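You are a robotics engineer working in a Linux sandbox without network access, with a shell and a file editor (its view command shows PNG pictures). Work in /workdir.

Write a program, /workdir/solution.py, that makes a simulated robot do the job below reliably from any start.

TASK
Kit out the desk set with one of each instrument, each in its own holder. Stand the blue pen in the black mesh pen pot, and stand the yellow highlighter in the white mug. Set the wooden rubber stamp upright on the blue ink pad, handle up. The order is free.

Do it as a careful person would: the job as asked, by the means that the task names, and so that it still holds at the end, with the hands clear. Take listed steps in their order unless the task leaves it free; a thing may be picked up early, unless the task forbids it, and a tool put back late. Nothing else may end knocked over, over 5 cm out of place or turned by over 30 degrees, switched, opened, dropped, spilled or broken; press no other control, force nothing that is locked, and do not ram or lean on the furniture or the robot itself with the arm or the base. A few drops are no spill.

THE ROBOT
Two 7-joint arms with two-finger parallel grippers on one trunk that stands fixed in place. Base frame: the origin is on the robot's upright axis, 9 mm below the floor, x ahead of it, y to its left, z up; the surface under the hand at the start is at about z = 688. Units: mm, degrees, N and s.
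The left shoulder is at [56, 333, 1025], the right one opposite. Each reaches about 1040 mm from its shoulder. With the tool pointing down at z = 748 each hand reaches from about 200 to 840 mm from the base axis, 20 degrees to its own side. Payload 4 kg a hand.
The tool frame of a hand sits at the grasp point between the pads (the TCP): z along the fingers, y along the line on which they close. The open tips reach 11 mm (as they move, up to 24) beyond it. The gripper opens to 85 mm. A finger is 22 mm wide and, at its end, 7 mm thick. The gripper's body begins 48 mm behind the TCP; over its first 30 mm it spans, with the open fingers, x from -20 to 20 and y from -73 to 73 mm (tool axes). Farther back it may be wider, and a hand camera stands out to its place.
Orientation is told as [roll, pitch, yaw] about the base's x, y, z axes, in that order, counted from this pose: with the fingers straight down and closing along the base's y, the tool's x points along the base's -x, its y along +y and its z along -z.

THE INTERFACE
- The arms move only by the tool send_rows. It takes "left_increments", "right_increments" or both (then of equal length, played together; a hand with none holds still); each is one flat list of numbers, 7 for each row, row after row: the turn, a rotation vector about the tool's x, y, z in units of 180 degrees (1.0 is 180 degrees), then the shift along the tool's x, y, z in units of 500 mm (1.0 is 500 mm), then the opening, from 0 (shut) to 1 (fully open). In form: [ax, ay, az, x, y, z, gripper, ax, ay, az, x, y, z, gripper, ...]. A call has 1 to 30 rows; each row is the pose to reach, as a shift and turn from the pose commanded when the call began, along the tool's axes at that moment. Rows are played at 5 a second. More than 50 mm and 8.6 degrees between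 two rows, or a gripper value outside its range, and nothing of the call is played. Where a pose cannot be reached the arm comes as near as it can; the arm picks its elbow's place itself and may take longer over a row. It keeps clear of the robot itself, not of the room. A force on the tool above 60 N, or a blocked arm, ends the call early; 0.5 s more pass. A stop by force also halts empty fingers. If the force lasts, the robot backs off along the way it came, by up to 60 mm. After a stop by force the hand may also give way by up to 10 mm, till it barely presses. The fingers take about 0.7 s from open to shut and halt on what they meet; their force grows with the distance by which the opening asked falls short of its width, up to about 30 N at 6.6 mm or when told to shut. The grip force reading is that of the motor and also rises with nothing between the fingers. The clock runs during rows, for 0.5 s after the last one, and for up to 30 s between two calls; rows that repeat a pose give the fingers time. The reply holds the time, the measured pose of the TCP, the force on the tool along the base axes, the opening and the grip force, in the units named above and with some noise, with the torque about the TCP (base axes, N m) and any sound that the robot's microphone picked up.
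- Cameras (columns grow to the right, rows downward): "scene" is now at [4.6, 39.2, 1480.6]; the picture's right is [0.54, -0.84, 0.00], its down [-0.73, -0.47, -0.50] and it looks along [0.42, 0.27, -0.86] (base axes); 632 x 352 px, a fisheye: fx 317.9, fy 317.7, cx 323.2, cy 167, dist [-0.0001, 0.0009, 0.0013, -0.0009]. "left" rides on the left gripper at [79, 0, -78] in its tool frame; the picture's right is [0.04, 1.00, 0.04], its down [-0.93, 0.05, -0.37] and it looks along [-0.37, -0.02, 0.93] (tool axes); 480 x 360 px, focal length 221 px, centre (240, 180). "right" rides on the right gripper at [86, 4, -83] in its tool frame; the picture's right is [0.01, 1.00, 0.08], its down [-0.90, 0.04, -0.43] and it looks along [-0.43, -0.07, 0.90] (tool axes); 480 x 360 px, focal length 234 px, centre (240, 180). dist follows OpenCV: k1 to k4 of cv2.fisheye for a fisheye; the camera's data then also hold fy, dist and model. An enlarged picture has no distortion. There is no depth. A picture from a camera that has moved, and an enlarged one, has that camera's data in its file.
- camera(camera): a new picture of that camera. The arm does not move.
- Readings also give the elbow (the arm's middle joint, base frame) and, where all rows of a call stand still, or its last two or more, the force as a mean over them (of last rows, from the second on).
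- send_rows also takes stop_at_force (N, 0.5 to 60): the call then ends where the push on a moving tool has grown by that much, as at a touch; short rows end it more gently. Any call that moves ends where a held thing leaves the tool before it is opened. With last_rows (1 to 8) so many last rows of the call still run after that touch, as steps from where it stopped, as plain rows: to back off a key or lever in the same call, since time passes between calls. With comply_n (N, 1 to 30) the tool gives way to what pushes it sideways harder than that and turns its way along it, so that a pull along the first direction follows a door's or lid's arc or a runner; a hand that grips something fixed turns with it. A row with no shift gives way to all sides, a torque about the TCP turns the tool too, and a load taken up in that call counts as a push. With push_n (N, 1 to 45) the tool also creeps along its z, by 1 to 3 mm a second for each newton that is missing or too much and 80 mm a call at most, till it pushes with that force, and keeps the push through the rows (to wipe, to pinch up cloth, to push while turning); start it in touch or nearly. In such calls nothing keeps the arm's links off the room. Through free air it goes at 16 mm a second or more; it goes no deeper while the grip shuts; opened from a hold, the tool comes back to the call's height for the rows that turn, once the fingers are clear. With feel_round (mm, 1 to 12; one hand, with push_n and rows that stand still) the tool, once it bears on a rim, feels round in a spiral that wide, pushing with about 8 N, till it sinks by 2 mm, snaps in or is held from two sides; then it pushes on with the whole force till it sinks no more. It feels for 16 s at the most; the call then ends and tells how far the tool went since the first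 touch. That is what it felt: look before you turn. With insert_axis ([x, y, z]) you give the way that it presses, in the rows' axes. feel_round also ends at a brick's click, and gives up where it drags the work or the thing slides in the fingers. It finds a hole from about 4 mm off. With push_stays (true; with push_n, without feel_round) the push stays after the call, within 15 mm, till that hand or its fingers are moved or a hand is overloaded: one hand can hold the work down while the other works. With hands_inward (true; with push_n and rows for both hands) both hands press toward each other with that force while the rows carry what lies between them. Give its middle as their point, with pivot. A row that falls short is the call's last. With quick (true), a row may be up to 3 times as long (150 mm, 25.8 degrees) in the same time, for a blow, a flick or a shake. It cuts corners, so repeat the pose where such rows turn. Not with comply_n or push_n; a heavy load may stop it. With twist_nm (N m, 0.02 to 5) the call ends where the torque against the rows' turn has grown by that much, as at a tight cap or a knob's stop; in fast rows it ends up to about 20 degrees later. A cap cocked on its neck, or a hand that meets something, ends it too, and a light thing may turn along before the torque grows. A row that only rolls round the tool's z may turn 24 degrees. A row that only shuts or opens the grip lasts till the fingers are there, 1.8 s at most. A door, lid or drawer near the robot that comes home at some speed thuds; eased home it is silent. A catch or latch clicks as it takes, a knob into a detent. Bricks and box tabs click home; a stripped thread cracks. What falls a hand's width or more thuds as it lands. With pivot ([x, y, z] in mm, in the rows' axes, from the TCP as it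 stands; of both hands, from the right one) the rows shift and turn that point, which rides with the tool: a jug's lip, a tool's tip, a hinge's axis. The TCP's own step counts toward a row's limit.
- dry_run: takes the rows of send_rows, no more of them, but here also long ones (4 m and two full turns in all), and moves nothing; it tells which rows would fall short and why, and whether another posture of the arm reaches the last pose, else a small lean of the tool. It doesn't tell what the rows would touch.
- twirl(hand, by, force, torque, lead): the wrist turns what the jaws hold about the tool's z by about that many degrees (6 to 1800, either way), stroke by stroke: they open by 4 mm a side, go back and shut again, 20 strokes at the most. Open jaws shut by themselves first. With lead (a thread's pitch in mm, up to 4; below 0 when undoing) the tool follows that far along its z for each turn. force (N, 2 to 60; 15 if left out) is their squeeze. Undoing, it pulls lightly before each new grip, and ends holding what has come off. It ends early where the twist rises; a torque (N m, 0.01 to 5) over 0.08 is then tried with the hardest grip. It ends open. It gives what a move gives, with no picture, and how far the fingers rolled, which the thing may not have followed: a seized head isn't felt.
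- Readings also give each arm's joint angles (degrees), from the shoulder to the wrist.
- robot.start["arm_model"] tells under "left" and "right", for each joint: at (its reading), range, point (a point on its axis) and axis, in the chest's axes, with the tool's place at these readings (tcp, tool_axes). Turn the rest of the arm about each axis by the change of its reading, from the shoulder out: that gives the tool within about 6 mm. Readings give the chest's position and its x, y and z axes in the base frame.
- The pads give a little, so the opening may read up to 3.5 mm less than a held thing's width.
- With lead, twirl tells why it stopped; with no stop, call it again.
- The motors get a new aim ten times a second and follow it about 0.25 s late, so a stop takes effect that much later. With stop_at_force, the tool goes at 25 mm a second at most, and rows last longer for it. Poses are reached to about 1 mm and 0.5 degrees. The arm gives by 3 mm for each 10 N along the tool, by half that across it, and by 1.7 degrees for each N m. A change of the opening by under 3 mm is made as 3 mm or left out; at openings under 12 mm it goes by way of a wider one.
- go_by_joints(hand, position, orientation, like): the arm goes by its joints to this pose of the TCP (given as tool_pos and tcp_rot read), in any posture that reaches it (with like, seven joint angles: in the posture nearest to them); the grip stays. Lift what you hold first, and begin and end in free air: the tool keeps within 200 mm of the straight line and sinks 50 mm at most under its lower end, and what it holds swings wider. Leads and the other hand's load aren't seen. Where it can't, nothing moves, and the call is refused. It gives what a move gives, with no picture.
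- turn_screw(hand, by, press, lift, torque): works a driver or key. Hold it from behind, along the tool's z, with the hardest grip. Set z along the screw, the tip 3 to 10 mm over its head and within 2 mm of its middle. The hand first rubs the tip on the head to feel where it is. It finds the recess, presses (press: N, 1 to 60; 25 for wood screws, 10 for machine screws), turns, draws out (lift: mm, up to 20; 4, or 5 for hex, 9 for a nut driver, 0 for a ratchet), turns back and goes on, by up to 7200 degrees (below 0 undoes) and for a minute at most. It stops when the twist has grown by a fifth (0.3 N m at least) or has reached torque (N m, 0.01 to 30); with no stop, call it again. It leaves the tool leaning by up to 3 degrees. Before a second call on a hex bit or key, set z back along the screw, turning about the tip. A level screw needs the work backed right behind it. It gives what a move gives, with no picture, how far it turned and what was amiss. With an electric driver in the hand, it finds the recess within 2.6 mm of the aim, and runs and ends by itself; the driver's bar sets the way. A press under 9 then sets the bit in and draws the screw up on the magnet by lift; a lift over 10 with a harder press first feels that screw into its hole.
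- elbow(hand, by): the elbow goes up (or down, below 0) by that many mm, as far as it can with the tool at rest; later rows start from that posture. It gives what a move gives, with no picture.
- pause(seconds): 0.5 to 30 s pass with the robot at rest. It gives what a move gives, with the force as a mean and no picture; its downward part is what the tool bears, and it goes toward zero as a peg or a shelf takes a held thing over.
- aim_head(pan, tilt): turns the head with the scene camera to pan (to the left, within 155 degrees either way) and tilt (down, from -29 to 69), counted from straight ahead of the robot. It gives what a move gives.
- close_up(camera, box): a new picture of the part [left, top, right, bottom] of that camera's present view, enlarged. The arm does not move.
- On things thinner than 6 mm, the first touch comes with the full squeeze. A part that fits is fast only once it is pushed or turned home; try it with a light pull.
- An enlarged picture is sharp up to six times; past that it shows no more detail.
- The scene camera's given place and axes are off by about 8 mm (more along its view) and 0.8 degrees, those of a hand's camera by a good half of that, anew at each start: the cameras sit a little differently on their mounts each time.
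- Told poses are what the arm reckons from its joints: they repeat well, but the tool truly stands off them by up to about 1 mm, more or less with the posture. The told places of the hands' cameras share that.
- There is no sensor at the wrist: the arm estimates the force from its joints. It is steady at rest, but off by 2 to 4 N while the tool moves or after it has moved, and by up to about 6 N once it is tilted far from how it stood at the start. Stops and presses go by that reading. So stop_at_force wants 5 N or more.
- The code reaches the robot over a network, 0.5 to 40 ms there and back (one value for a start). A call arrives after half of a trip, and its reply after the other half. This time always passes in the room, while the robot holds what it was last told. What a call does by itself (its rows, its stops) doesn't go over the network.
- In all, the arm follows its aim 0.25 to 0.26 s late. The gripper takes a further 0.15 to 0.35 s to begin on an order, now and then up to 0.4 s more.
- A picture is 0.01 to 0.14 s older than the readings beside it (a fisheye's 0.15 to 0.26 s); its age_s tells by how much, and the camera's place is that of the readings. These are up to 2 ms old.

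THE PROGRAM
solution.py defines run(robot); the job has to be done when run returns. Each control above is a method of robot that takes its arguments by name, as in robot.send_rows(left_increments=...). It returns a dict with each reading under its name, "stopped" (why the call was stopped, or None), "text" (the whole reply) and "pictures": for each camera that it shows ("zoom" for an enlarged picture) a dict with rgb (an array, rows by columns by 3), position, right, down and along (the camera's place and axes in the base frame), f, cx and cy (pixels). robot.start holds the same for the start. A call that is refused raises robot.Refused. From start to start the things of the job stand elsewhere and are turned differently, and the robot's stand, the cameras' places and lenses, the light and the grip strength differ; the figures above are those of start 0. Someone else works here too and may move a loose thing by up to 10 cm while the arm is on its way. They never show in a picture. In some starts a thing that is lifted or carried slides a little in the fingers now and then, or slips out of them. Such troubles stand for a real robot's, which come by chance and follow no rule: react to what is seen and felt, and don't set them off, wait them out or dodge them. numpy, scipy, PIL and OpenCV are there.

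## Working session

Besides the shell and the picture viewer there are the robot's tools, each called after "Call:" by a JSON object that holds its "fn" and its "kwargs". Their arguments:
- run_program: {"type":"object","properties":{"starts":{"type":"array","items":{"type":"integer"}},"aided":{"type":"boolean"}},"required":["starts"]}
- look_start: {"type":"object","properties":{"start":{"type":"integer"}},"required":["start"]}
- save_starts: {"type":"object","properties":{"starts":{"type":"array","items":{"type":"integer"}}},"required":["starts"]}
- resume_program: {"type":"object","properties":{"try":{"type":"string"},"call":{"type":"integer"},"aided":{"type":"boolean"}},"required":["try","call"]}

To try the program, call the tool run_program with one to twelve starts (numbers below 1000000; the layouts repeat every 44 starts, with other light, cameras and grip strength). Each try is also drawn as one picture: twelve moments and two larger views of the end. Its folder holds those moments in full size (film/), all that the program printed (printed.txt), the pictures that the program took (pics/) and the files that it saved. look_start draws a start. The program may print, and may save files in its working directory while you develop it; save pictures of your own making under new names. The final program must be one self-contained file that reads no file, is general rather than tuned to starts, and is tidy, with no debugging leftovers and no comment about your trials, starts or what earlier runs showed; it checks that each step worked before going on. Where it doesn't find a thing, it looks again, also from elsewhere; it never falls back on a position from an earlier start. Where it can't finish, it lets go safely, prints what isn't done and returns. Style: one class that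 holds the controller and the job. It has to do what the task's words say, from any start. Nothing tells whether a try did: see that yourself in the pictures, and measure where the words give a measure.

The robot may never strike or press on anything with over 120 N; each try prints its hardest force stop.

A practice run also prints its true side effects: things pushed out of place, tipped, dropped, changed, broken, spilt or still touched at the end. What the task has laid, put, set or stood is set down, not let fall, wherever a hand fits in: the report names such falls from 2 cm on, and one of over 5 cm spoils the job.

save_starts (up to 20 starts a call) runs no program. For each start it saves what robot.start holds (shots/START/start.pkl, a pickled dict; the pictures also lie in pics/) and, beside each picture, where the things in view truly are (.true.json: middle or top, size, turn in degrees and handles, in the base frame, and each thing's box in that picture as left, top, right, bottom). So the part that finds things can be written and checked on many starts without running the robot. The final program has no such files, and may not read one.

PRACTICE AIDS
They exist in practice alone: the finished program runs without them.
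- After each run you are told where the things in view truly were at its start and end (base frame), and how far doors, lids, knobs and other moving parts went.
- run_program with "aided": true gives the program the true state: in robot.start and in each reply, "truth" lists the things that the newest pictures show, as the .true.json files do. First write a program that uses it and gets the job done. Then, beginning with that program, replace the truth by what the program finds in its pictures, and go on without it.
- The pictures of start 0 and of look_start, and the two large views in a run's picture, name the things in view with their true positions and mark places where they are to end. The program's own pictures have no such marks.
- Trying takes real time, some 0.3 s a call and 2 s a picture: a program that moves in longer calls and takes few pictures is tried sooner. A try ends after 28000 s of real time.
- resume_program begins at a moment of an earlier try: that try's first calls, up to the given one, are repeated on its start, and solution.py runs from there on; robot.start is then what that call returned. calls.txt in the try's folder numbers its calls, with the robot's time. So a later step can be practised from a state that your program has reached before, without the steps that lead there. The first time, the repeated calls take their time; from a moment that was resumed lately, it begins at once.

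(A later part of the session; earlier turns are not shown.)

```bash
cd /workdir && grep -v -E "follow\(|find_cup|follow_holder|posture off|find_on_pad" runs/032_start122/dbg.txt | grep -B7 -A12 "Setback" | cut -c1-210; for s in 122 126 136 138; do echo "== $s"; grep -A200 NOTE runs/032_start$s/dbg.txt | grep -E "plan|!!! moved out|Setback" | cut -c1-130; done
```

```text
#125 t108 plan(1.0s) highlighter right cost 56.2 gripcost 38.0 pitch 90 open 40 aside True q [-36.  24.   0. 112.   9.  55. 120.]
#134 t132 descend(0.0s) -1.8 F [0.8, 1.0, -0.5] True
#140 t138 pick_up(0.2s) gap 18.8 of 18.0 held [12.9 -0.  19.5]
#145 t140 inspect_hold(0.1s) gap 18.8 held [12.9 -0.  19.5] pitch 90.0 highlighter [ 307.2 -544.5  862.1] yaw -89 zz 1.00 sz 135 m 0.91 ERR [ 0.2 -1.5  0.1] dyaw -0 tilt 2
#154 t150 inspect_hold(0.2s) gap 18.8 held [14.6 -0.4 21.1] pitch 87.0 highlighter [ 529.8 -410.5  860.5] yaw 174 zz 1.00 sz 135 m 0.94 ERR [-0.2 -0.5 -0.5] dyaw 1 tilt 5
sab the highlighter has slipped from the fingers
   #163 go_by_joints STOP stopped (right hand): the held thing left the tool; the commanded pose is now the measured one
Setback: stopped (right hand): the held thing left the tool; the commanded pose is now the measured one
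#172 t166 find_loose(0.1s) highlighter [ 527.2 -395.5  787.1] yaw 176 zz 1.00 sz 135 m 0.93 ERR [-2.8  0.5  0.1] dyaw 0 tilt 18
#172 t166 plan(0.6s) highlighter right cost 63.6 gripcost 38.0 pitch 90 open 40 aside True q [-18.  30.   0. 102. -16.  53.  24.]
#181 t183 descend(0.0s) -1.8 F [-0.7, 1.6, 1.5] True
#187 t189 pick_up(0.2s) gap 18.8 of 18.0 held [40.9  0.  19.4]
#193 t190 inspect_hold(0.2s) gap 18.8 held [40.9  0.  19.4] pitch 90.0 highlighter [ 530.5 -396.5  862.7] yaw 176 zz 1.00 sz 135 m 0.93 ERR [ 0.5 -0.5  0.7] dyaw -1 tilt 19
#200 t193 inspect_hold(0.2s) gap 18.8 held [40.9  0.  19.4] pitch 90.0 highlighter [ 528.5 -410.8  862. ] yaw 172 zz 1.00 sz 135 m 0.93 ERR [-0.5 -0.8  1. ] dyaw -0 tilt 19
#207 t195 inspect_hold(0.2s) gap 18.8 held [40.9  0.  19.4] pitch 90.0 highlighter [ 527.9 -410.5  844.4] yaw 172 zz 1.00 sz 135 m 0.93 ERR [-0.1 -1.5  0.4] dyaw -0 tilt 19
#210 t203 descend(0.0s) 0.1 F [-1.8, 2.3, 2.0] True
#212 t207 let_go(0.0s) 
#220 t215 find_loose(0.1s) highlighter [ 526.  -410.5  787.1] yaw 172 zz 1.00 sz 135 m 0.91 ERR [-2.   0.5  0.1] dyaw -1 tilt 18
#229 t241 descend(0.0s) -1.1 F [0.6, 0.9, 0.3] True
   !!! moved pen pot [1. 4. 0.] 0
== 122
#261 t296 plan(1.0s) stamp right cost 14.3 gripcost 1.5 pitch -18 open 55 aside False q [58. 49.  0. 56. -1. 57.  3.]
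#329 t368 plan(0.3s) highlighter NONE
#329 t368 plan_nudge(24.3s) right 72 start [ 413.1 -352.   803.6] shift [ 75.3 -10.1   0. ] z [ 0.   0.2 -1. ] x [-0.1 -1.  -0.2]
#370 t471 plan(0.4s) highlighter NONE
#370 t471 plan_nudge(16.4s) right 71 start [ 662.1 -388.1  802.9] shift [-95.1  13.1   0. ] z [ 0.5  0.1 -0.9] x [-0.  -1.  -0.2]
#511 t658 plan(0.6s) highlighter NONE
#511 t658 plan_nudge(8.3s) right 53 start [ 590.9 -379.   803.6] shift [-83.2  11.3   0. ] z [ 0.   0.2 -1. ] x [-0.1 -1.  -0.2]
#551 t746 plan(2.9s) pen left cost 21.0 gripcost 0.0 pitch 49 open 32 aside False q [-11.  55.   0.  65. -40.  78. 122.]
#622 t818 plan(0.3s) highlighter NONE
#622 t818 plan_nudge(8.7s) right 63 start [ 553.  -372.7  803.6] shift [-109.7   16.8    0. ] z [ 0.   0.2 -1. ] x [-0.1 -1.  -0.2
#661 t906 plan(0.8s) highlighter left cost 36.6 gripcost 4.1 pitch 70 open 40 aside False q [ 76.  57.   0.  49.  20.  68. -74.]
   !!! moved out tray [0. 2. 0.] 0
== 126
#269 t322 plan(1.0s) stamp left cost 15.7 gripcost 1.5 pitch -18 open 52 aside False q [  0.  54.   0.  58. -15.  56.  52.]
#334 t389 plan(1.0s) highlighter right cost 37.5 gripcost 2.6 pitch 70 open 39 aside False q [-16.  46.   0.  84. -26.  44.  81.]
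Setback: the highlighter has slipped from the fingers
#360 t424 plan(1.2s) highlighter right cost 41.1 gripcost 2.6 pitch 70 open 39 aside False q [-17.  46.   0.  85. -26.  43.  82.]
#426 t505 plan(0.1s) pen NONE
Setback: no hand can get at the pen
#434 t526 plan(0.1s) pen NONE
Setback: no hand can get at the pen
#457 t584 plan(0.1s) pen NONE
#457 t584 plan_nudge(13.2s) left 55 start [461.  211.  745.9] shift [110.9  -3.4   0. ] z [-0.  -0.2 -1. ] x [ 0.   1.  -0.2]
#488 t647 plan(0.5s) pen NONE
#488 t647 plan_nudge(14.7s) left 29 start [754.  229.3 745.9] shift [-109.5  -17.9    0. ] z [ 0.  -0.2 -1. ] x [-0.2  1.  -0.2]
#511 t712 plan(0.3s) pen NONE
#511 t712 plan_nudge(12.4s) left 40 start [693.8 216.1 745.9] shift [-110.9   -5.4    0. ] z [ 0.  -0.2 -1. ] x [-0.   1.  -0.2]
#553 t812 plan(1.0s) pen right cost 39.4 gripcost 2.4 pitch 42 open 32 aside False q [  72.   54.    0.   86. -108.  -48.   54.]
== 136
#203 t228 plan(0.4s) stamp left cost 22.8 gripcost 4.2 pitch -50 open 53 aside False q [  3.  49.  22.  84.  81. -20. -86.]
#275 t302 plan(1.3s) highlighter left cost 31.3 gripcost 1.5 pitch 49 open 38 aside False q [ 73.  63.   0.  50.  29.  32. -43.]
#344 t387 plan(0.1s) pen NONE
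#344 t387 plan_nudge(2.8s) right 41 start [ 486.5 -105.6  786.6] shift [ 15.2 110.    0. ] z [ 0.2 -0.  -1. ] x [ 1.  -0.1  0.2]
#365 t433 plan(0.1s) pen NONE
#365 t433 plan_nudge(3.1s) left 60 start [501.6 -37.  786.6] shift [ 8.1 75.6  0. ] z [ 0.2 -0.  -1. ] x [ 1.  -0.1  0.2]
#386 t478 plan(1.4s) pen left cost 21.2 gripcost 0.0 pitch 49 open 32 aside False q [ -5.  44.   0.  94. 133. -61. -49.]
== 138
#246 t318 plan(1.2s) stamp left cost 14.9 gripcost 1.5 pitch -18 open 52 aside False q [  4.  47.   0.  81. -23.  53.  99.]
#310 t379 plan(0.7s) highlighter NONE
#310 t379 plan_nudge(8.8s) right 75 start [ 498.4 -285.4  713.7] shift [111.    1.1   0. ] z [-0.   0.2 -1. ] x [ 0.  -1.  -0.2]
#351 t469 plan(0.9s) highlighter right cost 67.8 gripcost 30.0 pitch 90 open 37 aside True q [  -3.   63.  -22.   53. -159.  -67. 
#423 t587 plan(4.0s) highlighter left cost 30.9 gripcost 2.4 pitch 42 open 37 aside False q [ 62.  71.   0.  50.  59.  28. -79.]
#489 t671 plan(4.4s) pen left cost 26.4 gripcost 0.9 pitch 56 open 31 aside False q [  0.  65. -22.  60.   4.  88. 150.]
```

```bash
cd /workdir; ls; ls dev src; wc -l src/*; cat dev/mk.sh; cat src/a_head.py src/b_ctrl.py
```

```text
dbg.txt
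dev
maps
pics
runs
shots
solution.py
src
start0
tv
dev:
arm.py
base.py
chk.py
col.py
collect.py
data.py
drops.py
e1.py
e2.py
ed.py
ends.py
final_021.py
final_028.py
fing.py
geo.py
lg.py
m1.png
m2.png
m3.png
mk.sh
mkv.py
mont.py
off.py
off2.py
prof.py
rel.py
replay.py
showlog.py
src_016
src_017
src_019
src_020
src_024
src_027
st.py
summ.py
t1.py
t10.py
t11.py
t12.py
t13.py
t14.py
t15.py
t2.py
t20.py
t21.py
t22.py
t23.py
t24.py
t25.py
t26.py
t27.py
t28.py
t3.py
t30.py
t31.py
t32.py
t33.py
t34.py
t35.py
t4.py
t5.py
t6.py
t7.py
t8.py
t9.py
zz_cap.py
zz_flush.py
zz_reseat.py

src:
a_head.py
b_ctrl.py
c_map.py
d_move.py
e_survey.py
f_job.py
z_debug.py
   664 src/a_head.py
   180 src/b_ctrl.py
   346 src/c_map.py
   200 src/d_move.py
   140 src/e_survey.py
   448 src/f_job.py
    74 src/z_debug.py
  2052 total
#!/bin/bash
cd /workdir
if [ "$1" = final ]; then cat src/[a-y]_*.py > solution.py; else cat src/[a-z]_*.py > solution.py; fi
python3 -c "import solution" && wc -l solution.py; rm -rf __pycache__
"""Kits out the desk set: pen into the pen pot, highlighter into the mug, stamp onto the ink pad.

The cameras first map the cabinet top. Each instrument is then taken with a grip that is planned
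together with its placing, clear of all that was mapped. Pen and highlighter (the rods) are taken
near one end with the hand slanted, so that slanting the hand the other way stands them up.
Everything is set down by touch, and each step is checked in the readings or in a picture.

An instrument that has been moved or has slipped is looked for again. Where the hands have no room
at it, it is first laid aside or nudged into the open. Units: mm, degrees, N.
"""
from collections import Counter
from itertools import combinations, product
from types import SimpleNamespace as Record

import cv2
import numpy as np
from scipy.optimize import least_squares, minimize
from scipy.spatial.distance import cdist
from scipy.spatial.transform import Rotation

PEN, HIGHLIGHTER, STAMP = "pen", "highlighter", "stamp"
POT, MUG, PAD = "pen pot", "mug", "ink pad"
FILE, SPONGE, TALL = CLUTTER = "magazine file", "sponge", "tall things"
HOLDER = {STAMP: PAD, HIGHLIGHTER: MUG, PEN: POT}
SIDE = {"left": 1, "right": -1}
OTHER = {"left": "right", "right": "left"}

UP = np.array([0.0, 0.0, 1.0])
FINGERS_DOWN = np.diag([-1.0, 1.0, -1.0])  # the tool's axes at roll, pitch and yaw 0
FULLY_OPEN = 85.0
CLEAR_SIGHT = np.array([-0.2, 0.0, 0.98])  # in tool axes: a hand camera's sight past the fingers
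SURVEY_HEIGHT = 1190.0  # of the TCP, above all that stands on the cabinet

# Colours in the plane of log(R/G) and log(B/G), with the widest ring or label that interrupts them.
BLUE = Record(hue=124, tolerance=32, least=0.24, gap=5)
GREEN = Record(hue=-144, tolerance=25, least=0.3, gap=5)
YELLOW = Record(hue=-82, tolerance=20, least=0.33, gap=5)
WOOD_AND_RUBBER = Record(hue=-27, tolerance=49, least=0.22, gap=15)
COLOUR = {PEN: BLUE, PAD: BLUE, HIGHLIGHTER: YELLOW, STAMP: WOOD_AND_RUBBER, SPONGE: GREEN}
LOOKALIKES = {PEN: (PAD, FILE), HIGHLIGHTER: (STAMP, SPONGE), STAMP: (HIGHLIGHTER, SPONGE)}
# Ranges of the length and the width of each thing's coloured patch, seen from above.
PATCH = {
    PAD: ((68, 145), (42, 95)),
    PEN: ((52, 120), (3, 21)),
    HIGHLIGHTER: ((80, 160), (9, 29)),
    STAMP: ((48, 125), (25, 85)),
    SPONGE: ((70, 135), (42, 95)),
}
# Along a rod, in lengths from its middle: the coloured part, where the fingers take either end,
# and the part without colour by which its ends are told apart.
ROD = {
    PEN: Record(radius=0.034, coloured=(-0.435, 0.137), holds=(-0.365, 0.315), mark=(0.17, 0.34)),
    HIGHLIGHTER: Record(radius=0.067, coloured=(-0.435, 0.495), holds=(-0.39, 0.38),
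                        mark=(0.13, 0.16)),
}
KNOB_HEIGHT, KNOB_RADIUS = 0.82, 0.2  # in heights of the stamp
CUP_SLENDERNESS = 2.445  # height over outer radius, of mug and pen pot alike
TRAY_WIDTH, TRAY_HEIGHT = 0.738, 0.188  # in lengths of the tray
TRAY_FLOOR, PAD_TOP = 4.2, 16.0  # above the cabinet top
CUP_FLOOR, CUP_WALL = {POT: 3.0, MUG: 6.0}, {POT: 2.5, MUG: 4.5}  # thicknesses
RIM_LINE = {POT: 5.5, MUG: 0.5}  # how far below its top a cup's rim shows as a line

HOVER = 75.0  # how far above a grip, or a place to set down, the straight way begins
LEAST_ROOM = 3.0  # between the hand and anything mapped
MAKESHIFT = 30.0  # the cost of a grip that only serves to move a thing aside
TOUCH_FORCE = 6.0
OVERLOAD = 0.95  # N m at the wrist: more than any instrument's weight can cause
GOOD_MATCH = 0.55  # overlap of a thing's drawn and seen outline from which it counts as found
CLEAR_RIM = 0.23  # the same for the contrast along a cup's rim


# ---------------------------------------------------------------- geometry

def unit(vector):
    return vector / np.linalg.norm(vector, axis=-1, keepdims=True)


def turn(axis, degrees):
    """Rotation matrices about one unit axis, for one angle or an array of them."""
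    x, y, z = axis
    cross = np.array([[0, -z, y], [z, 0, -x], [-y, x, 0]])
    angle = np.radians(np.asarray(degrees, float))[..., None, None]
    return np.eye(3) + np.sin(angle) * cross + (1 - np.cos(angle)) * (cross @ cross)


def heading(vector):
    return np.degrees(np.arctan2(vector[..., 1], vector[..., 0]))


def wrap(degrees):
    return (degrees + 180) % 360 - 180


def slanted(yaw, slant):
    """Tool axes with the camera towards yaw and the fingers swung that way from straight down."""
    return turn(UP, yaw) @ turn([0, 1, 0], -slant) @ np.diag([1.0, -1.0, -1.0])


def circle(radius, height=0.0, count=24):
    angle = np.linspace(0, 2 * np.pi, count, endpoint=False)
    return np.column_stack([radius * np.cos(angle), radius * np.sin(angle), np.full(count, height)])


def corners(xs, ys, zs):
    return np.array(list(product(xs, ys, zs)), float)


def hull(points):
    """Corners of the convex hull of 2D points, in order of rising angle."""
    return points[cv2.convexHull(points.astype(np.float32, order="C"), returnPoints=False)[:, 0]]


def sides(polygon):
    """Outward normals and offsets of a convex polygon's sides."""
    edge = np.roll(polygon, -1, axis=0) - polygon
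    real = np.linalg.norm(edge, axis=1) > 1e-3
    normal = unit(edge[real][:, ::-1] * [1, -1])
    return normal, np.sum(normal * polygon[real], axis=1)


def prism(points, top, margin=0.0, wall=np.inf):
    """An obstacle: the hull of the points seen from above, grown by margin, up to the height top.

    With a wall thickness it is hollow.
    """
    grown = hull(np.asarray(points)[:, :2])[:, None] + circle(max(margin, 0.5), count=12)[:, :2]
    outline = cv2.approxPolyDP(hull(grown.reshape(-1, 2)).astype(np.float32), 0.3, True)[:, 0]
    normal, offset = sides(hull(outline.astype(float)))
    return Record(normal=normal, offset=offset, top=top, wall=wall, outline=outline)


def prism_distance(block, points):
    beside = block.normal @ points[..., :2].reshape(-1, 2).T - block.offset[:, None]
    beside = beside.max(axis=0).reshape(points.shape[:-1])
    beside = np.maximum(beside, -beside - block.wall)
    above = points[..., 2] - block.top
    outside = np.sqrt(np.maximum(beside, 0) ** 2 + np.maximum(above, 0) ** 2)
    return outside + np.minimum(np.maximum(beside, above), 0)


def level_grid(middle, yaw, half_x, half_y, step):
    """Points of a level, turned grid; its first index runs along the direction yaw."""
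    axes = turn(UP, yaw)
    x = step * np.arange(-round(half_x / step), round(half_x / step) + 1)
    y = step * np.arange(-round(half_y / step), round(half_y / step) + 1)
    return np.asarray(middle) + x[:, None, None] * axes[:, 0] + y[None, :, None] * axes[:, 1]


def changed(record, **fields):
    return Record(**{**vars(record), **fields})


def local_minimum(misfit, first, steps):
    """Minimises a rough function from the first values, with steps of about this size."""
    simplex = first + np.eye(len(first) + 1, len(first)) * steps
    return minimize(misfit, first, method="Nelder-Mead",
                    options={"xatol": 0.05, "fatol": 1e-3, "initial_simplex": simplex})


def cheapest(options, failure=None):
    """The option with the least cost; an infinite cost means that it can't be done."""
    options = [option for option in options if np.isfinite(option.cost)]
    if not options:
        raise RuntimeError(failure)
    return min(options, key=lambda option: option.cost)


# ---------------------------------------------------------------- the things' shapes
# A thing has a place, axes and a size. A rod's place is its middle, its x runs to the writing end
# and its size is its length. The stamp's place is the middle of its rubber, its z runs to the knob
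# and its size is its height. The pad's place is the middle of its blue face, its size its length.

def on_thing(thing, points):
    return thing.place + (np.asarray(points, float) * thing.size) @ thing.axes.T


def along_rod(rod, fractions):
    return rod.place + np.multiply.outer(np.asarray(fractions) * rod.size, rod.axes[:, 0])


def middle_of(thing):
    return on_thing(thing, [0, 0, 0.5]) if thing.name == STAMP else thing.place


def grip_width(thing):
    return 2 * thing.size * (ROD[thing.name].radius if thing.name in ROD else KNOB_RADIUS)


def seen_from_tool(thing, tcp, tool):
    return changed(thing, place=tool.T @ (thing.place - tcp), axes=tool.T @ thing.axes)


def carried(held, tcp, tool):
    return changed(held, place=tcp + tool @ held.place, axes=tool @ held.axes)


def tool_poses(held, places, axes):
    """The poses of the tool that bring a thing, held in this way, to the places and axes."""
    tool = axes @ held.axes.T
    return places - tool @ held.place, tool


def rod_axes(direction):
    """Axes with x in this direction and y level."""
    return turn(UP, heading(direction)) @ turn([0, 1, 0], -np.degrees(np.arcsin(direction[2])))


def coloured_parts(name):
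    """Convex point sets, in sizes of the thing, that make up its coloured outline."""
    if name == PAD:
        return [corners((-0.5, 0.5), (-0.32, 0.32), [0])]
    if name in ROD:
        rings = [circle(ROD[name].radius, end, 16) for end in ROD[name].coloured]
        return [np.vstack(rings)[:, [2, 0, 1]]]
    knob = ((0.095, 0.5), (0.17, 0.7), (0.198, 0.8), (0.195, 0.87), (0.145, 0.95), (0.02, 1.0))
    return [corners((-0.39, 0.39), (-0.195, 0.195), (0.02, 0.27)),
            np.vstack([circle(0.11, 0.27, 12), circle(0.095, 0.55, 12)]),
            np.vstack([circle(radius, height, 16) for radius, height in knob])]


def thing_balls(thing):
    """Balls (x, y, z, radius) that fill a thing."""
    if thing.name in ROD:
        balls = [[x, 0, 0, ROD[thing.name].radius] for x in np.linspace(-0.45, 0.45, 11)]
    elif thing.name == PAD:
        balls = [[x, y, -0.06, 0.06] for x in (-0.44, -0.15, 0.15, 0.44) for y in (-0.26, 0, 0.26)]
    else:
        balls = [[x, y, 0.14, 0.14] for x in (-0.29, 0, 0.29) for y in (-0.09, 0.09)]
        balls += [[0, 0, 0.5, 0.12], [0, 0, KNOB_HEIGHT, KNOB_RADIUS]]
    balls = np.array(balls)
    return np.column_stack([on_thing(thing, balls[:, :3]), balls[:, 3] * thing.size])


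def underside(thing):
    balls = thing_balls(thing)
    return (balls[:, 2] - balls[:, 3]).min()


def pushed(thing, point, shift):
    """About where a thing that lies on a table ends when one point of it is pushed along."""
    middle, inertia = middle_of(thing), thing.size ** 2 / 12
    lever = np.cross(point - middle, unit(shift))[2]
    share = inertia / (inertia + lever ** 2)
    spin = turn(UP, np.degrees(np.arctan(np.linalg.norm(shift) * share * lever / inertia)))
    place = middle + spin @ (thing.place - middle) + share * shift
    return changed(thing, place=place, axes=spin @ thing.axes)


def thing_prisms(thing):
    if thing.name in ROD:
        radius = ROD[thing.name].radius * thing.size
        spine = along_rod(thing, np.linspace(-0.47, 0.47, 4))
        return [prism(spine[k:k + 2], spine[k:k + 2, 2].max() + radius, radius) for k in range(3)]
    parts = [on_thing(thing, part) for part in coloured_parts(STAMP)]
    return [prism(part, part[:, 2].max(), 1) for part in parts]


# ---------------------------------------------------------------- the arms

def read_arm(start, hand):
    """The arm's joints and the hand camera's mount, from the readings at the start."""
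    model, picture = start["arm_model"][hand], start["pictures"][hand]
    chest, origin = np.array(start["chest axes"]).T, np.array(start["chest position"])
    tcp, tool = origin + chest @ model["tcp"], chest @ np.array(model["tool_axes"]).T
    return Record(at=np.array(model["at"]), range=np.array(model["range"]),
                  points=origin + np.array(model["point"]) @ chest.T,
                  axes=unit(np.array(model["axis"]) @ chest.T), tcp=tcp, tool=tool,
                  camera=tool.T @ (picture["position"] - tcp), sight=tool.T @ picture["along"])


def forward(arm, joints):
    """For each posture: the TCP, the tool's axes, and a point and the axis of each joint."""
    joints = np.atleast_2d(joints)
    rotation, shift = np.tile(np.eye(3), (len(joints), 1, 1)), np.zeros((len(joints), 3))
    points, axes = [], []
    for k in range(7):
        points.append(rotation @ arm.points[k] + shift)
        axes.append(rotation @ arm.axes[k])
        rotation = rotation @ turn(arm.axes[k], joints[:, k] - arm.at[k])
        shift = points[-1] - rotation @ arm.points[k]
    return rotation @ arm.tcp + shift, rotation @ arm.tool, np.stack(points, 1), np.stack(axes, 1)


def refine_joints(arm, joints, places, axes=None):
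    """Newton steps to the poses, the upper arm's twist kept; without axes, the wrist's joints too.

    Returns the joints and whether each pose was reached.
    """
    joints = np.array(joints, float, ndmin=2)
    free = [0, 1, 3] if axes is None else [0, 1, 3, 4, 5, 6]
    for _ in range(25):
        tcp, tool, points, joint_axes = forward(arm, joints)
        miss = (places - tcp) / 300
        rates = np.cross(joint_axes, tcp[:, None] - points) / 300
        if axes is not None:
            twist = Rotation.from_matrix(axes @ tool.transpose(0, 2, 1)).as_rotvec()
            miss, rates = np.hstack([miss, twist]), np.concatenate([rates, joint_axes], axis=2)
        reached = np.linalg.norm(miss, axis=1) < 1e-3
        if reached.all():
            break
        rates = rates[:, free]
        normal = rates @ rates.transpose(0, 2, 1) + 1e-3 * np.eye(len(free))
        step = np.degrees(np.linalg.solve(normal, rates @ miss[..., None])[..., 0])
        joints[:, free] += step * 25 / np.maximum(np.abs(step).max(axis=1, keepdims=True), 25)
    return joints, reached


def elbow_up_guess(arm, places, axes, swivel, flip):
    """Joints that about reach the poses, elbow up; flip (1 or -1) picks the wrist's branch."""
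    upper, fore = np.linalg.norm(arm.points[[3, 5]] - arm.points[[1, 3]], axis=1)
    reach = places - axes[:, :, 2] * np.linalg.norm(arm.tcp - arm.points[5]) - arm.points[1]
< truncated lines 414-661 >
...d = np.r_[shift, twist, stretch, 0.4]
    free = spread > 0
    parts, edges = coloured_parts(thing.name), []
    for view in showing(thing, views):
        edge = np.vstack(outlines(mask_near(view, thing, reach)) or [np.zeros((1, 2))])
        edge = edge[sample(cv2.erode(view.clear, disc(2), borderValue=0), edge) > 0.5]
        if len(edge) > 15:
            edges.append((view, edge[::len(edge) // 150 + 1]))
    if not edges:
        return changed(thing, match=0.0)

    def moved(steps):
        change = np.zeros(8)
        change[free] = steps * spread[free]
        rotation = Rotation.from_rotvec(frame @ change[3:6], degrees=True).as_matrix()
        place = pivot + rotation @ (thing.place - pivot) + frame @ change[:3]
        size = thing.size * np.exp(change[6])
        return changed(thing, place=place, axes=rotation @ thing.axes, size=size), change[7]

    def misfit(steps, softness):
        guess, fringe = moved(steps)
        errors = []
        for view, edge in edges:
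            borders = [sides(hull(project(view, on_thing(guess, part)))) for part in parts]
            outside = np.min([(edge @ normal.T - offset).max(1) for normal, offset in borders], 0)
            errors.append((outside + 0.5) / pixels_per_mm(view, pivot) - fringe)
        errors = np.concatenate(errors) / softness
        return np.r_[np.sign(errors) * np.sqrt(np.log1p(errors ** 2)), steps]

    steps = np.zeros(free.sum())
    for softness in (6.0, 1.2):
        steps = least_squares(lambda s: misfit(s - 10, softness), steps + 10, diff_step=2e-4,
                              x_scale="jac", ftol=1e-4, max_nfev=25).x - 10
    fitted = moved(steps)[0]
    views = showing(fitted, views)
    masks = [mask_near(view, thing, reach) for view in views]
    return changed(fitted, match=overlap(fitted, views, masks))


def likeliest(guesses, views, reach):
    """The guesses at a thing's pose, all within reach of the first, with the best match first."""
    masks = [mask_near(view, guesses[0], reach) for view in views]
    return sorted(guesses, key=lambda guess: -overlap(guess, views, masks))


def turned_round(rod):
    """The rod with its ends swapped and its coloured part left where it is."""
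    return changed(rod, place=along_rod(rod, sum(ROD[rod.name].coloured)),
                   axes=rod_axes(-rod.axes[:, 0]))


def mark_evidence(rod, views):
    """How well the pen's dark grip, or the highlighter's pale ring, shows where it should be."""
    spots = along_rod(rod, np.linspace(*ROD[rod.name].mark, 9))
    if rod.name == PEN:
        return line_evidence(views, spots, rod.axes[:, 1], 12, -1).mean()
    return -sum(sample(view.chroma, project(view, spots)).min() for view in views)


def level_picture(view, grid):
    """The view's log brightness on a level grid, and where that is really seen."""
    pixels = project(view, grid)
    seen = (sample(view.clear, pixels) > 0.99).astype(np.float32)
    return sample(view.grey, pixels), cv2.erode(seen, disc(5))


def line_evidence(views, points, normals, width, sign):
    """For each point: how clearly the views show a thin bright (sign 1) or dark line through it."""
    total, count = 0.0, 0.0
    for view in views:
        pixels = [project(view, points + k * width * normals) for k in (-1, 0, 1)]
        before, on, after = (sign * sample(view.grey, p) for p in pixels)
        seen = (sample(view.clear, pixels[0]) > 0.99) & (sample(view.clear, pixels[2]) > 0.99)
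        total = total + seen * (np.tanh((on - before) / 0.25) + np.tanh((on - after) / 0.25)) / 2
        count = count + seen
    return total / np.maximum(count, max(1, len(views) / 3))


def stereo_points(view, neighbours, heights):
    """Points on which a view and both its neighbours agree, found by sweeping level planes."""
    def detail(picture):
        small = cv2.resize(picture.grey, None, fx=0.5, fy=0.5, interpolation=cv2.INTER_AREA)
        clear = cv2.erode(picture.clear, disc(8))[::2, ::2]
        return np.tanh((small - blur(small, 2)) / 0.15) * clear

    def window(image):
        return cv2.blur(image, (9, 9))

    own = detail(view)
    rows, columns = np.indices(own.shape)
    pixels = np.dstack([columns, rows]) * 2 + 0.5
    energy = window(own * own)
    others = [(other, detail(other)) for other in neighbours]
    scores = []
    for height in heights:
        points = onto_level(view, pixels, height)
        warped = [sample(image, project(other, points) / 2 - 0.25) for other, image in others]
        scores.append(np.min([2 * window(own * image) / (energy + window(image * image) + 0.015)
                              for image in warped], axis=0))
    scores = np.array(scores)
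    best = heights[scores.argmax(0)]
    rival = np.where(np.abs(heights[:, None, None] - best) > 40, scores, -1).max(0)
    good = (scores.max(0) > np.maximum(0.55, rival + 0.15)) & (np.abs(own) > 0.2)
    return onto_level(view, pixels[good], best[good][:, None])


class DeskKitter:
    """The controller and the job."""

    def __init__(self, robot):
        self.robot = robot
        self.readings = robot.start
        self.arms = {hand: read_arm(robot.start, hand) for hand in SIDE}
        self.opening = {hand: FULLY_OPEN for hand in SIDE}
        self.held = {hand: None for hand in SIDE}  # the held thing, in the tool's frame
        self.mount_error = {camera: np.zeros(6) for camera in (*SIDE, "scene")}
        self.top = Record(height=0.0)  # the cabinet top; once found, also its yaw, front and back
        self.things = {}
        shoulders = [prism(arm.points[[1]], 1080, 60) for arm in self.arms.values()]
        self.obstacles = {"trunk": [prism(corners((-150, 125), (-450, 450), [0]), 695),
                                    prism(corners((-150, 0), (-50, 50), [0]), 1560), *shoulders]}
        self.astray = set(HOLDER)  # instruments that have to be looked for
        self.fallen = set()  # instruments that slipped and have not been set down since
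        self.done = set()
        self.tried = Counter()  # how often each grip has been used, and each push has failed
        self.stalled = Counter()  # the goes at each instrument since it was last lifted or pushed
        self.random = np.random.default_rng(0)

    # ------------------------------------------------------------ readings

    def pose(self, hand):
        turned = Rotation.from_euler("xyz", self.readings[f"{hand}_tcp_rot"], degrees=True)
        return np.array(self.readings[f"{hand}_tool_pos"]), turned.as_matrix() @ FINGERS_DOWN

    def joints(self, hand):
        return np.array(self.readings[f"{hand}_joint angles"])

    def gap(self, hand):
        return float(np.clip(self.readings[f"{hand}_finger_gap"], 0, FULLY_OPEN))

    def body(self, hand):
        """Centres and radii of the balls that fill an arm as it stands."""
        arm = self.arms[hand]
        centres, radii = arm_balls(arm, self.joints(hand), hand_balls(arm, self.gap(hand)))
        return centres[0] + self.pose(hand)[0] - forward(arm, self.joints(hand))[0], radii

    # ------------------------------------------------------------ cameras

    def view_from(self, camera, picture):
        """A picture as brightness and white-balanced colour, with what the robot hides marked."""
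        smooth = blur(picture["rgb"], 0.8) + 5
        red, blue = (np.log(smooth[..., k] / smooth[..., 1]) for k in (0, 2))
        greyish = (np.abs(red) < 0.25) & (np.abs(blue + 0.07) < 0.3) & (smooth[..., 1] > 45)
        if greyish.any():
            red, blue = red - np.median(red[greyish]), blue - np.median(blue[greyish])
        view = Record(camera=camera, told_place=np.array(picture["position"], float),
                      told_axes=np.column_stack([picture[k] for k in ("right", "down", "along")]),
                      f=picture["f"], centre=np.array([picture["cx"], picture["cy"]]) - 0.5,
                      grey=np.log(smooth.mean(axis=2) + 10), chroma=np.hypot(red, blue),
                      hue=np.degrees(np.arctan2(blue, red)), clear=np.ones(red.shape, np.float32),
                      bodies=[self.body(hand) for hand in SIDE])
        self.locate_view(view)
        return view

    @staticmethod
    def corrected(view, error):
        twist = Rotation.from_rotvec(error[3:], degrees=True).as_matrix()
        return changed(view, place=view.told_place + view.told_axes @ error[:3],
                       axes=view.told_axes @ twist)

    def locate_view(self, view):
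        """Applies what is known of the camera's mount error to a view."""
        true = self.corrected(view, self.mount_error[view.camera])
        view.place, view.axes = true.place, true.axes
        view.clear[:] = 1
        for hand, (centres, radii) in zip(SIDE, view.bodies):
            radii = radii + (0 if hand == view.camera else 6)
            depth = (centres - view.place) @ view.axes[:, 2]
            ahead = depth > radii + 10
            for (x, y), radius in zip(project(view, centres[ahead]), (radii / depth)[ahead]):
                cv2.circle(view.clear, (round(x), round(y)), round(radius * view.f), 0, -1)

    def snap(self, hand):
        return self.view_from(hand, self.robot.camera(camera=hand)["pictures"][hand])

    def zoom(self, camera, point, radius):
        """A list with an enlarged view of the ball round a point; empty if that is out of sight."""
        picture = self.robot.start["pictures"][camera]
        if camera == "scene":
            sight = unit(point - picture["position"])
            tilt = np.clip(np.degrees(np.arcsin(-sight[2])), -25, 68)
            self.readings = self.robot.aim_head(pan=float(heading(sight)), tilt=float(tilt))
            picture = self.robot.camera(camera=camera)["pictures"][camera]
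        else:
            arm, (tcp, tool) = self.arms[camera], self.pose(camera)
            point = arm.tcp + arm.tool @ tool.T @ (point - tcp)
        axes = np.array([picture[k] for k in ("right", "down", "along")])
        local = axes @ (point - picture["position"])
        if local[2] < 30:
            return []
        size = np.array(picture["rgb"].shape[1::-1], float)
        middle = np.array([picture["cx"], picture["cy"]]) + picture["f"] * local[:2] / local[2]
        if np.any(middle < 0) or np.any(middle > size):
            return []
        half = np.clip(picture["f"] * radius / local[2], 32, size[1] / 2)
        half = half * np.array([1 if camera == "scene" else 4 / 3, 1])
        middle = np.clip(middle, half, size - half)
        box = np.clip(np.r_[middle - half, middle + half], 0, np.r_[size, size])
        reply = self.robot.close_up(camera=camera, box=box.tolist())
        return [self.view_from(camera, reply["pictures"]["zoom"])]

    def look(self, point, radius):
        """Enlarged views of a place by all cameras that have it in sight."""
        return [view for camera in self.mount_error for view in self.zoom(camera, point, radius)]

    def finger_edges(self, hand, view):
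        """Finds the edges of the open pads in a view: their points, pixels and pixel normals."""
        tcp, tool = self.pose(hand)
        half, tip = self.gap(hand) / 2, finger_reach(self.gap(hand))
        edges = [([-11, half, tip - 30], [-11, half, tip - 4]), ([-7, half, tip], [7, half, tip]),
                 ([10.2, half + 1, tip - 0.8], [10.2, half + 6, tip - 0.8])]
        points, normals = [], []
        for side, ends in product((-1, 1), edges):
            line = tcp + (np.linspace(*ends, 10) * [1, side, 1]) @ tool.T
            first, last = project(view, line[[0, -1]])
            normal = unit((last - first)[::-1] * [1, -1])
            inside = project(view, tcp + tool @ [0, side * (half + 3), tip - 18])
            points.append(line)
            normals.append(np.tile(normal * np.sign(normal @ (first - inside)), (10, 1)))
        points, normals = np.vstack(points), np.vstack(normals)

        def contrast(pixels, width):
            grey = blur(view.grey, width / 1.5)
            return sample(grey, pixels + width * normals) - sample(grey, pixels - width * normals)

        shift = np.zeros(3)
        for span, step, width in ((14, 1.0, 3.0), (1.5, 0.25, 1.5)):
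            steps = np.arange(-span, span + step / 2, step)
            shifts = shift + corners(steps, steps, 1.4 * steps) @ view.axes.T
            score = np.tanh(contrast(project(view, points + shifts[:, None]), width) / 0.3)
            shift = shifts[score.mean(axis=1).argmax()]
        pixels = project(view, points + shift)
        offsets = np.arange(-4, 4.1, 0.25)
        profile = contrast(pixels + offsets[:, None, None] * normals, 1.5)
        sharp = profile.max(axis=0) > 0.08
        pixels = pixels + offsets[profile.argmax(axis=0), None] * normals
        return Record(view=view, points=points[sharp], pixels=pixels[sharp], normals=normals[sharp])

    def calibrate(self, fingers, spot):
        """Finds the cameras' mount errors together with the ink pad's rectangle.

        Each hand camera must see its own fingers where they are, and all cameras the same pad.
        """
        cameras = list(self.mount_error)
        spread = np.concatenate([np.array([4, 4, 6, 0.4, 0.4, 0.4]) * (1 if c in SIDE else 2)
                                 for c in cameras])
        rims = []
        for view, line in spot.sightings:
            closed = np.vstack([line, line[:1]])
            run = np.r_[0, np.cumsum(np.linalg.norm(np.diff(closed, axis=0), axis=1))]
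            even = np.linspace(0, run[-1], 48, endpoint=False)
            rims.append((view, np.column_stack([np.interp(even, run, c) for c in closed.T])))

        def misfit(values):
            errors = dict(zip(cameras, (values[6:] * spread).reshape(-1, 6)))
            place, yaw, half = values[:3], values[3], values[4:6]
            terms = []
            for edges in fingers:
                view = self.corrected(edges.view, errors[edges.view.camera])
                off = np.sum((project(view, edges.points) - edges.pixels) * edges.normals, axis=1)
                terms.append(off / view.f * 250)
            for view, rim in rims:
                view = self.corrected(view, errors[view.camera])
                flat = ((onto_level(view, rim, place[2]) - place) @ turn(UP, yaw))[:, :2]
                off = (np.abs(flat) - half).max(axis=1)
                terms.append((off - 0.9 * off.mean()) / (1 + 1 / pixels_per_mm(view, place)))
            terms = np.concatenate(terms)
            return np.r_[np.sign(terms) * np.sqrt(np.log1p(terms ** 2)), values[6:]]

        known = np.concatenate([self.mount_error[c] for c in cameras]) / spread
        first = np.r_[spot.place, spot.yaw, spot.length / 2, spot.width / 2, known]
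        values = least_squares(misfit, first, x_scale="jac", ftol=1e-5, max_nfev=60).x
        self.mount_error = dict(zip(cameras, (values[6:] * spread).reshape(-1, 6)))
        self.things[PAD] = Record(name=PAD, place=values[:3], axes=turn(UP, values[3]),
                                  size=2 * values[4])
```

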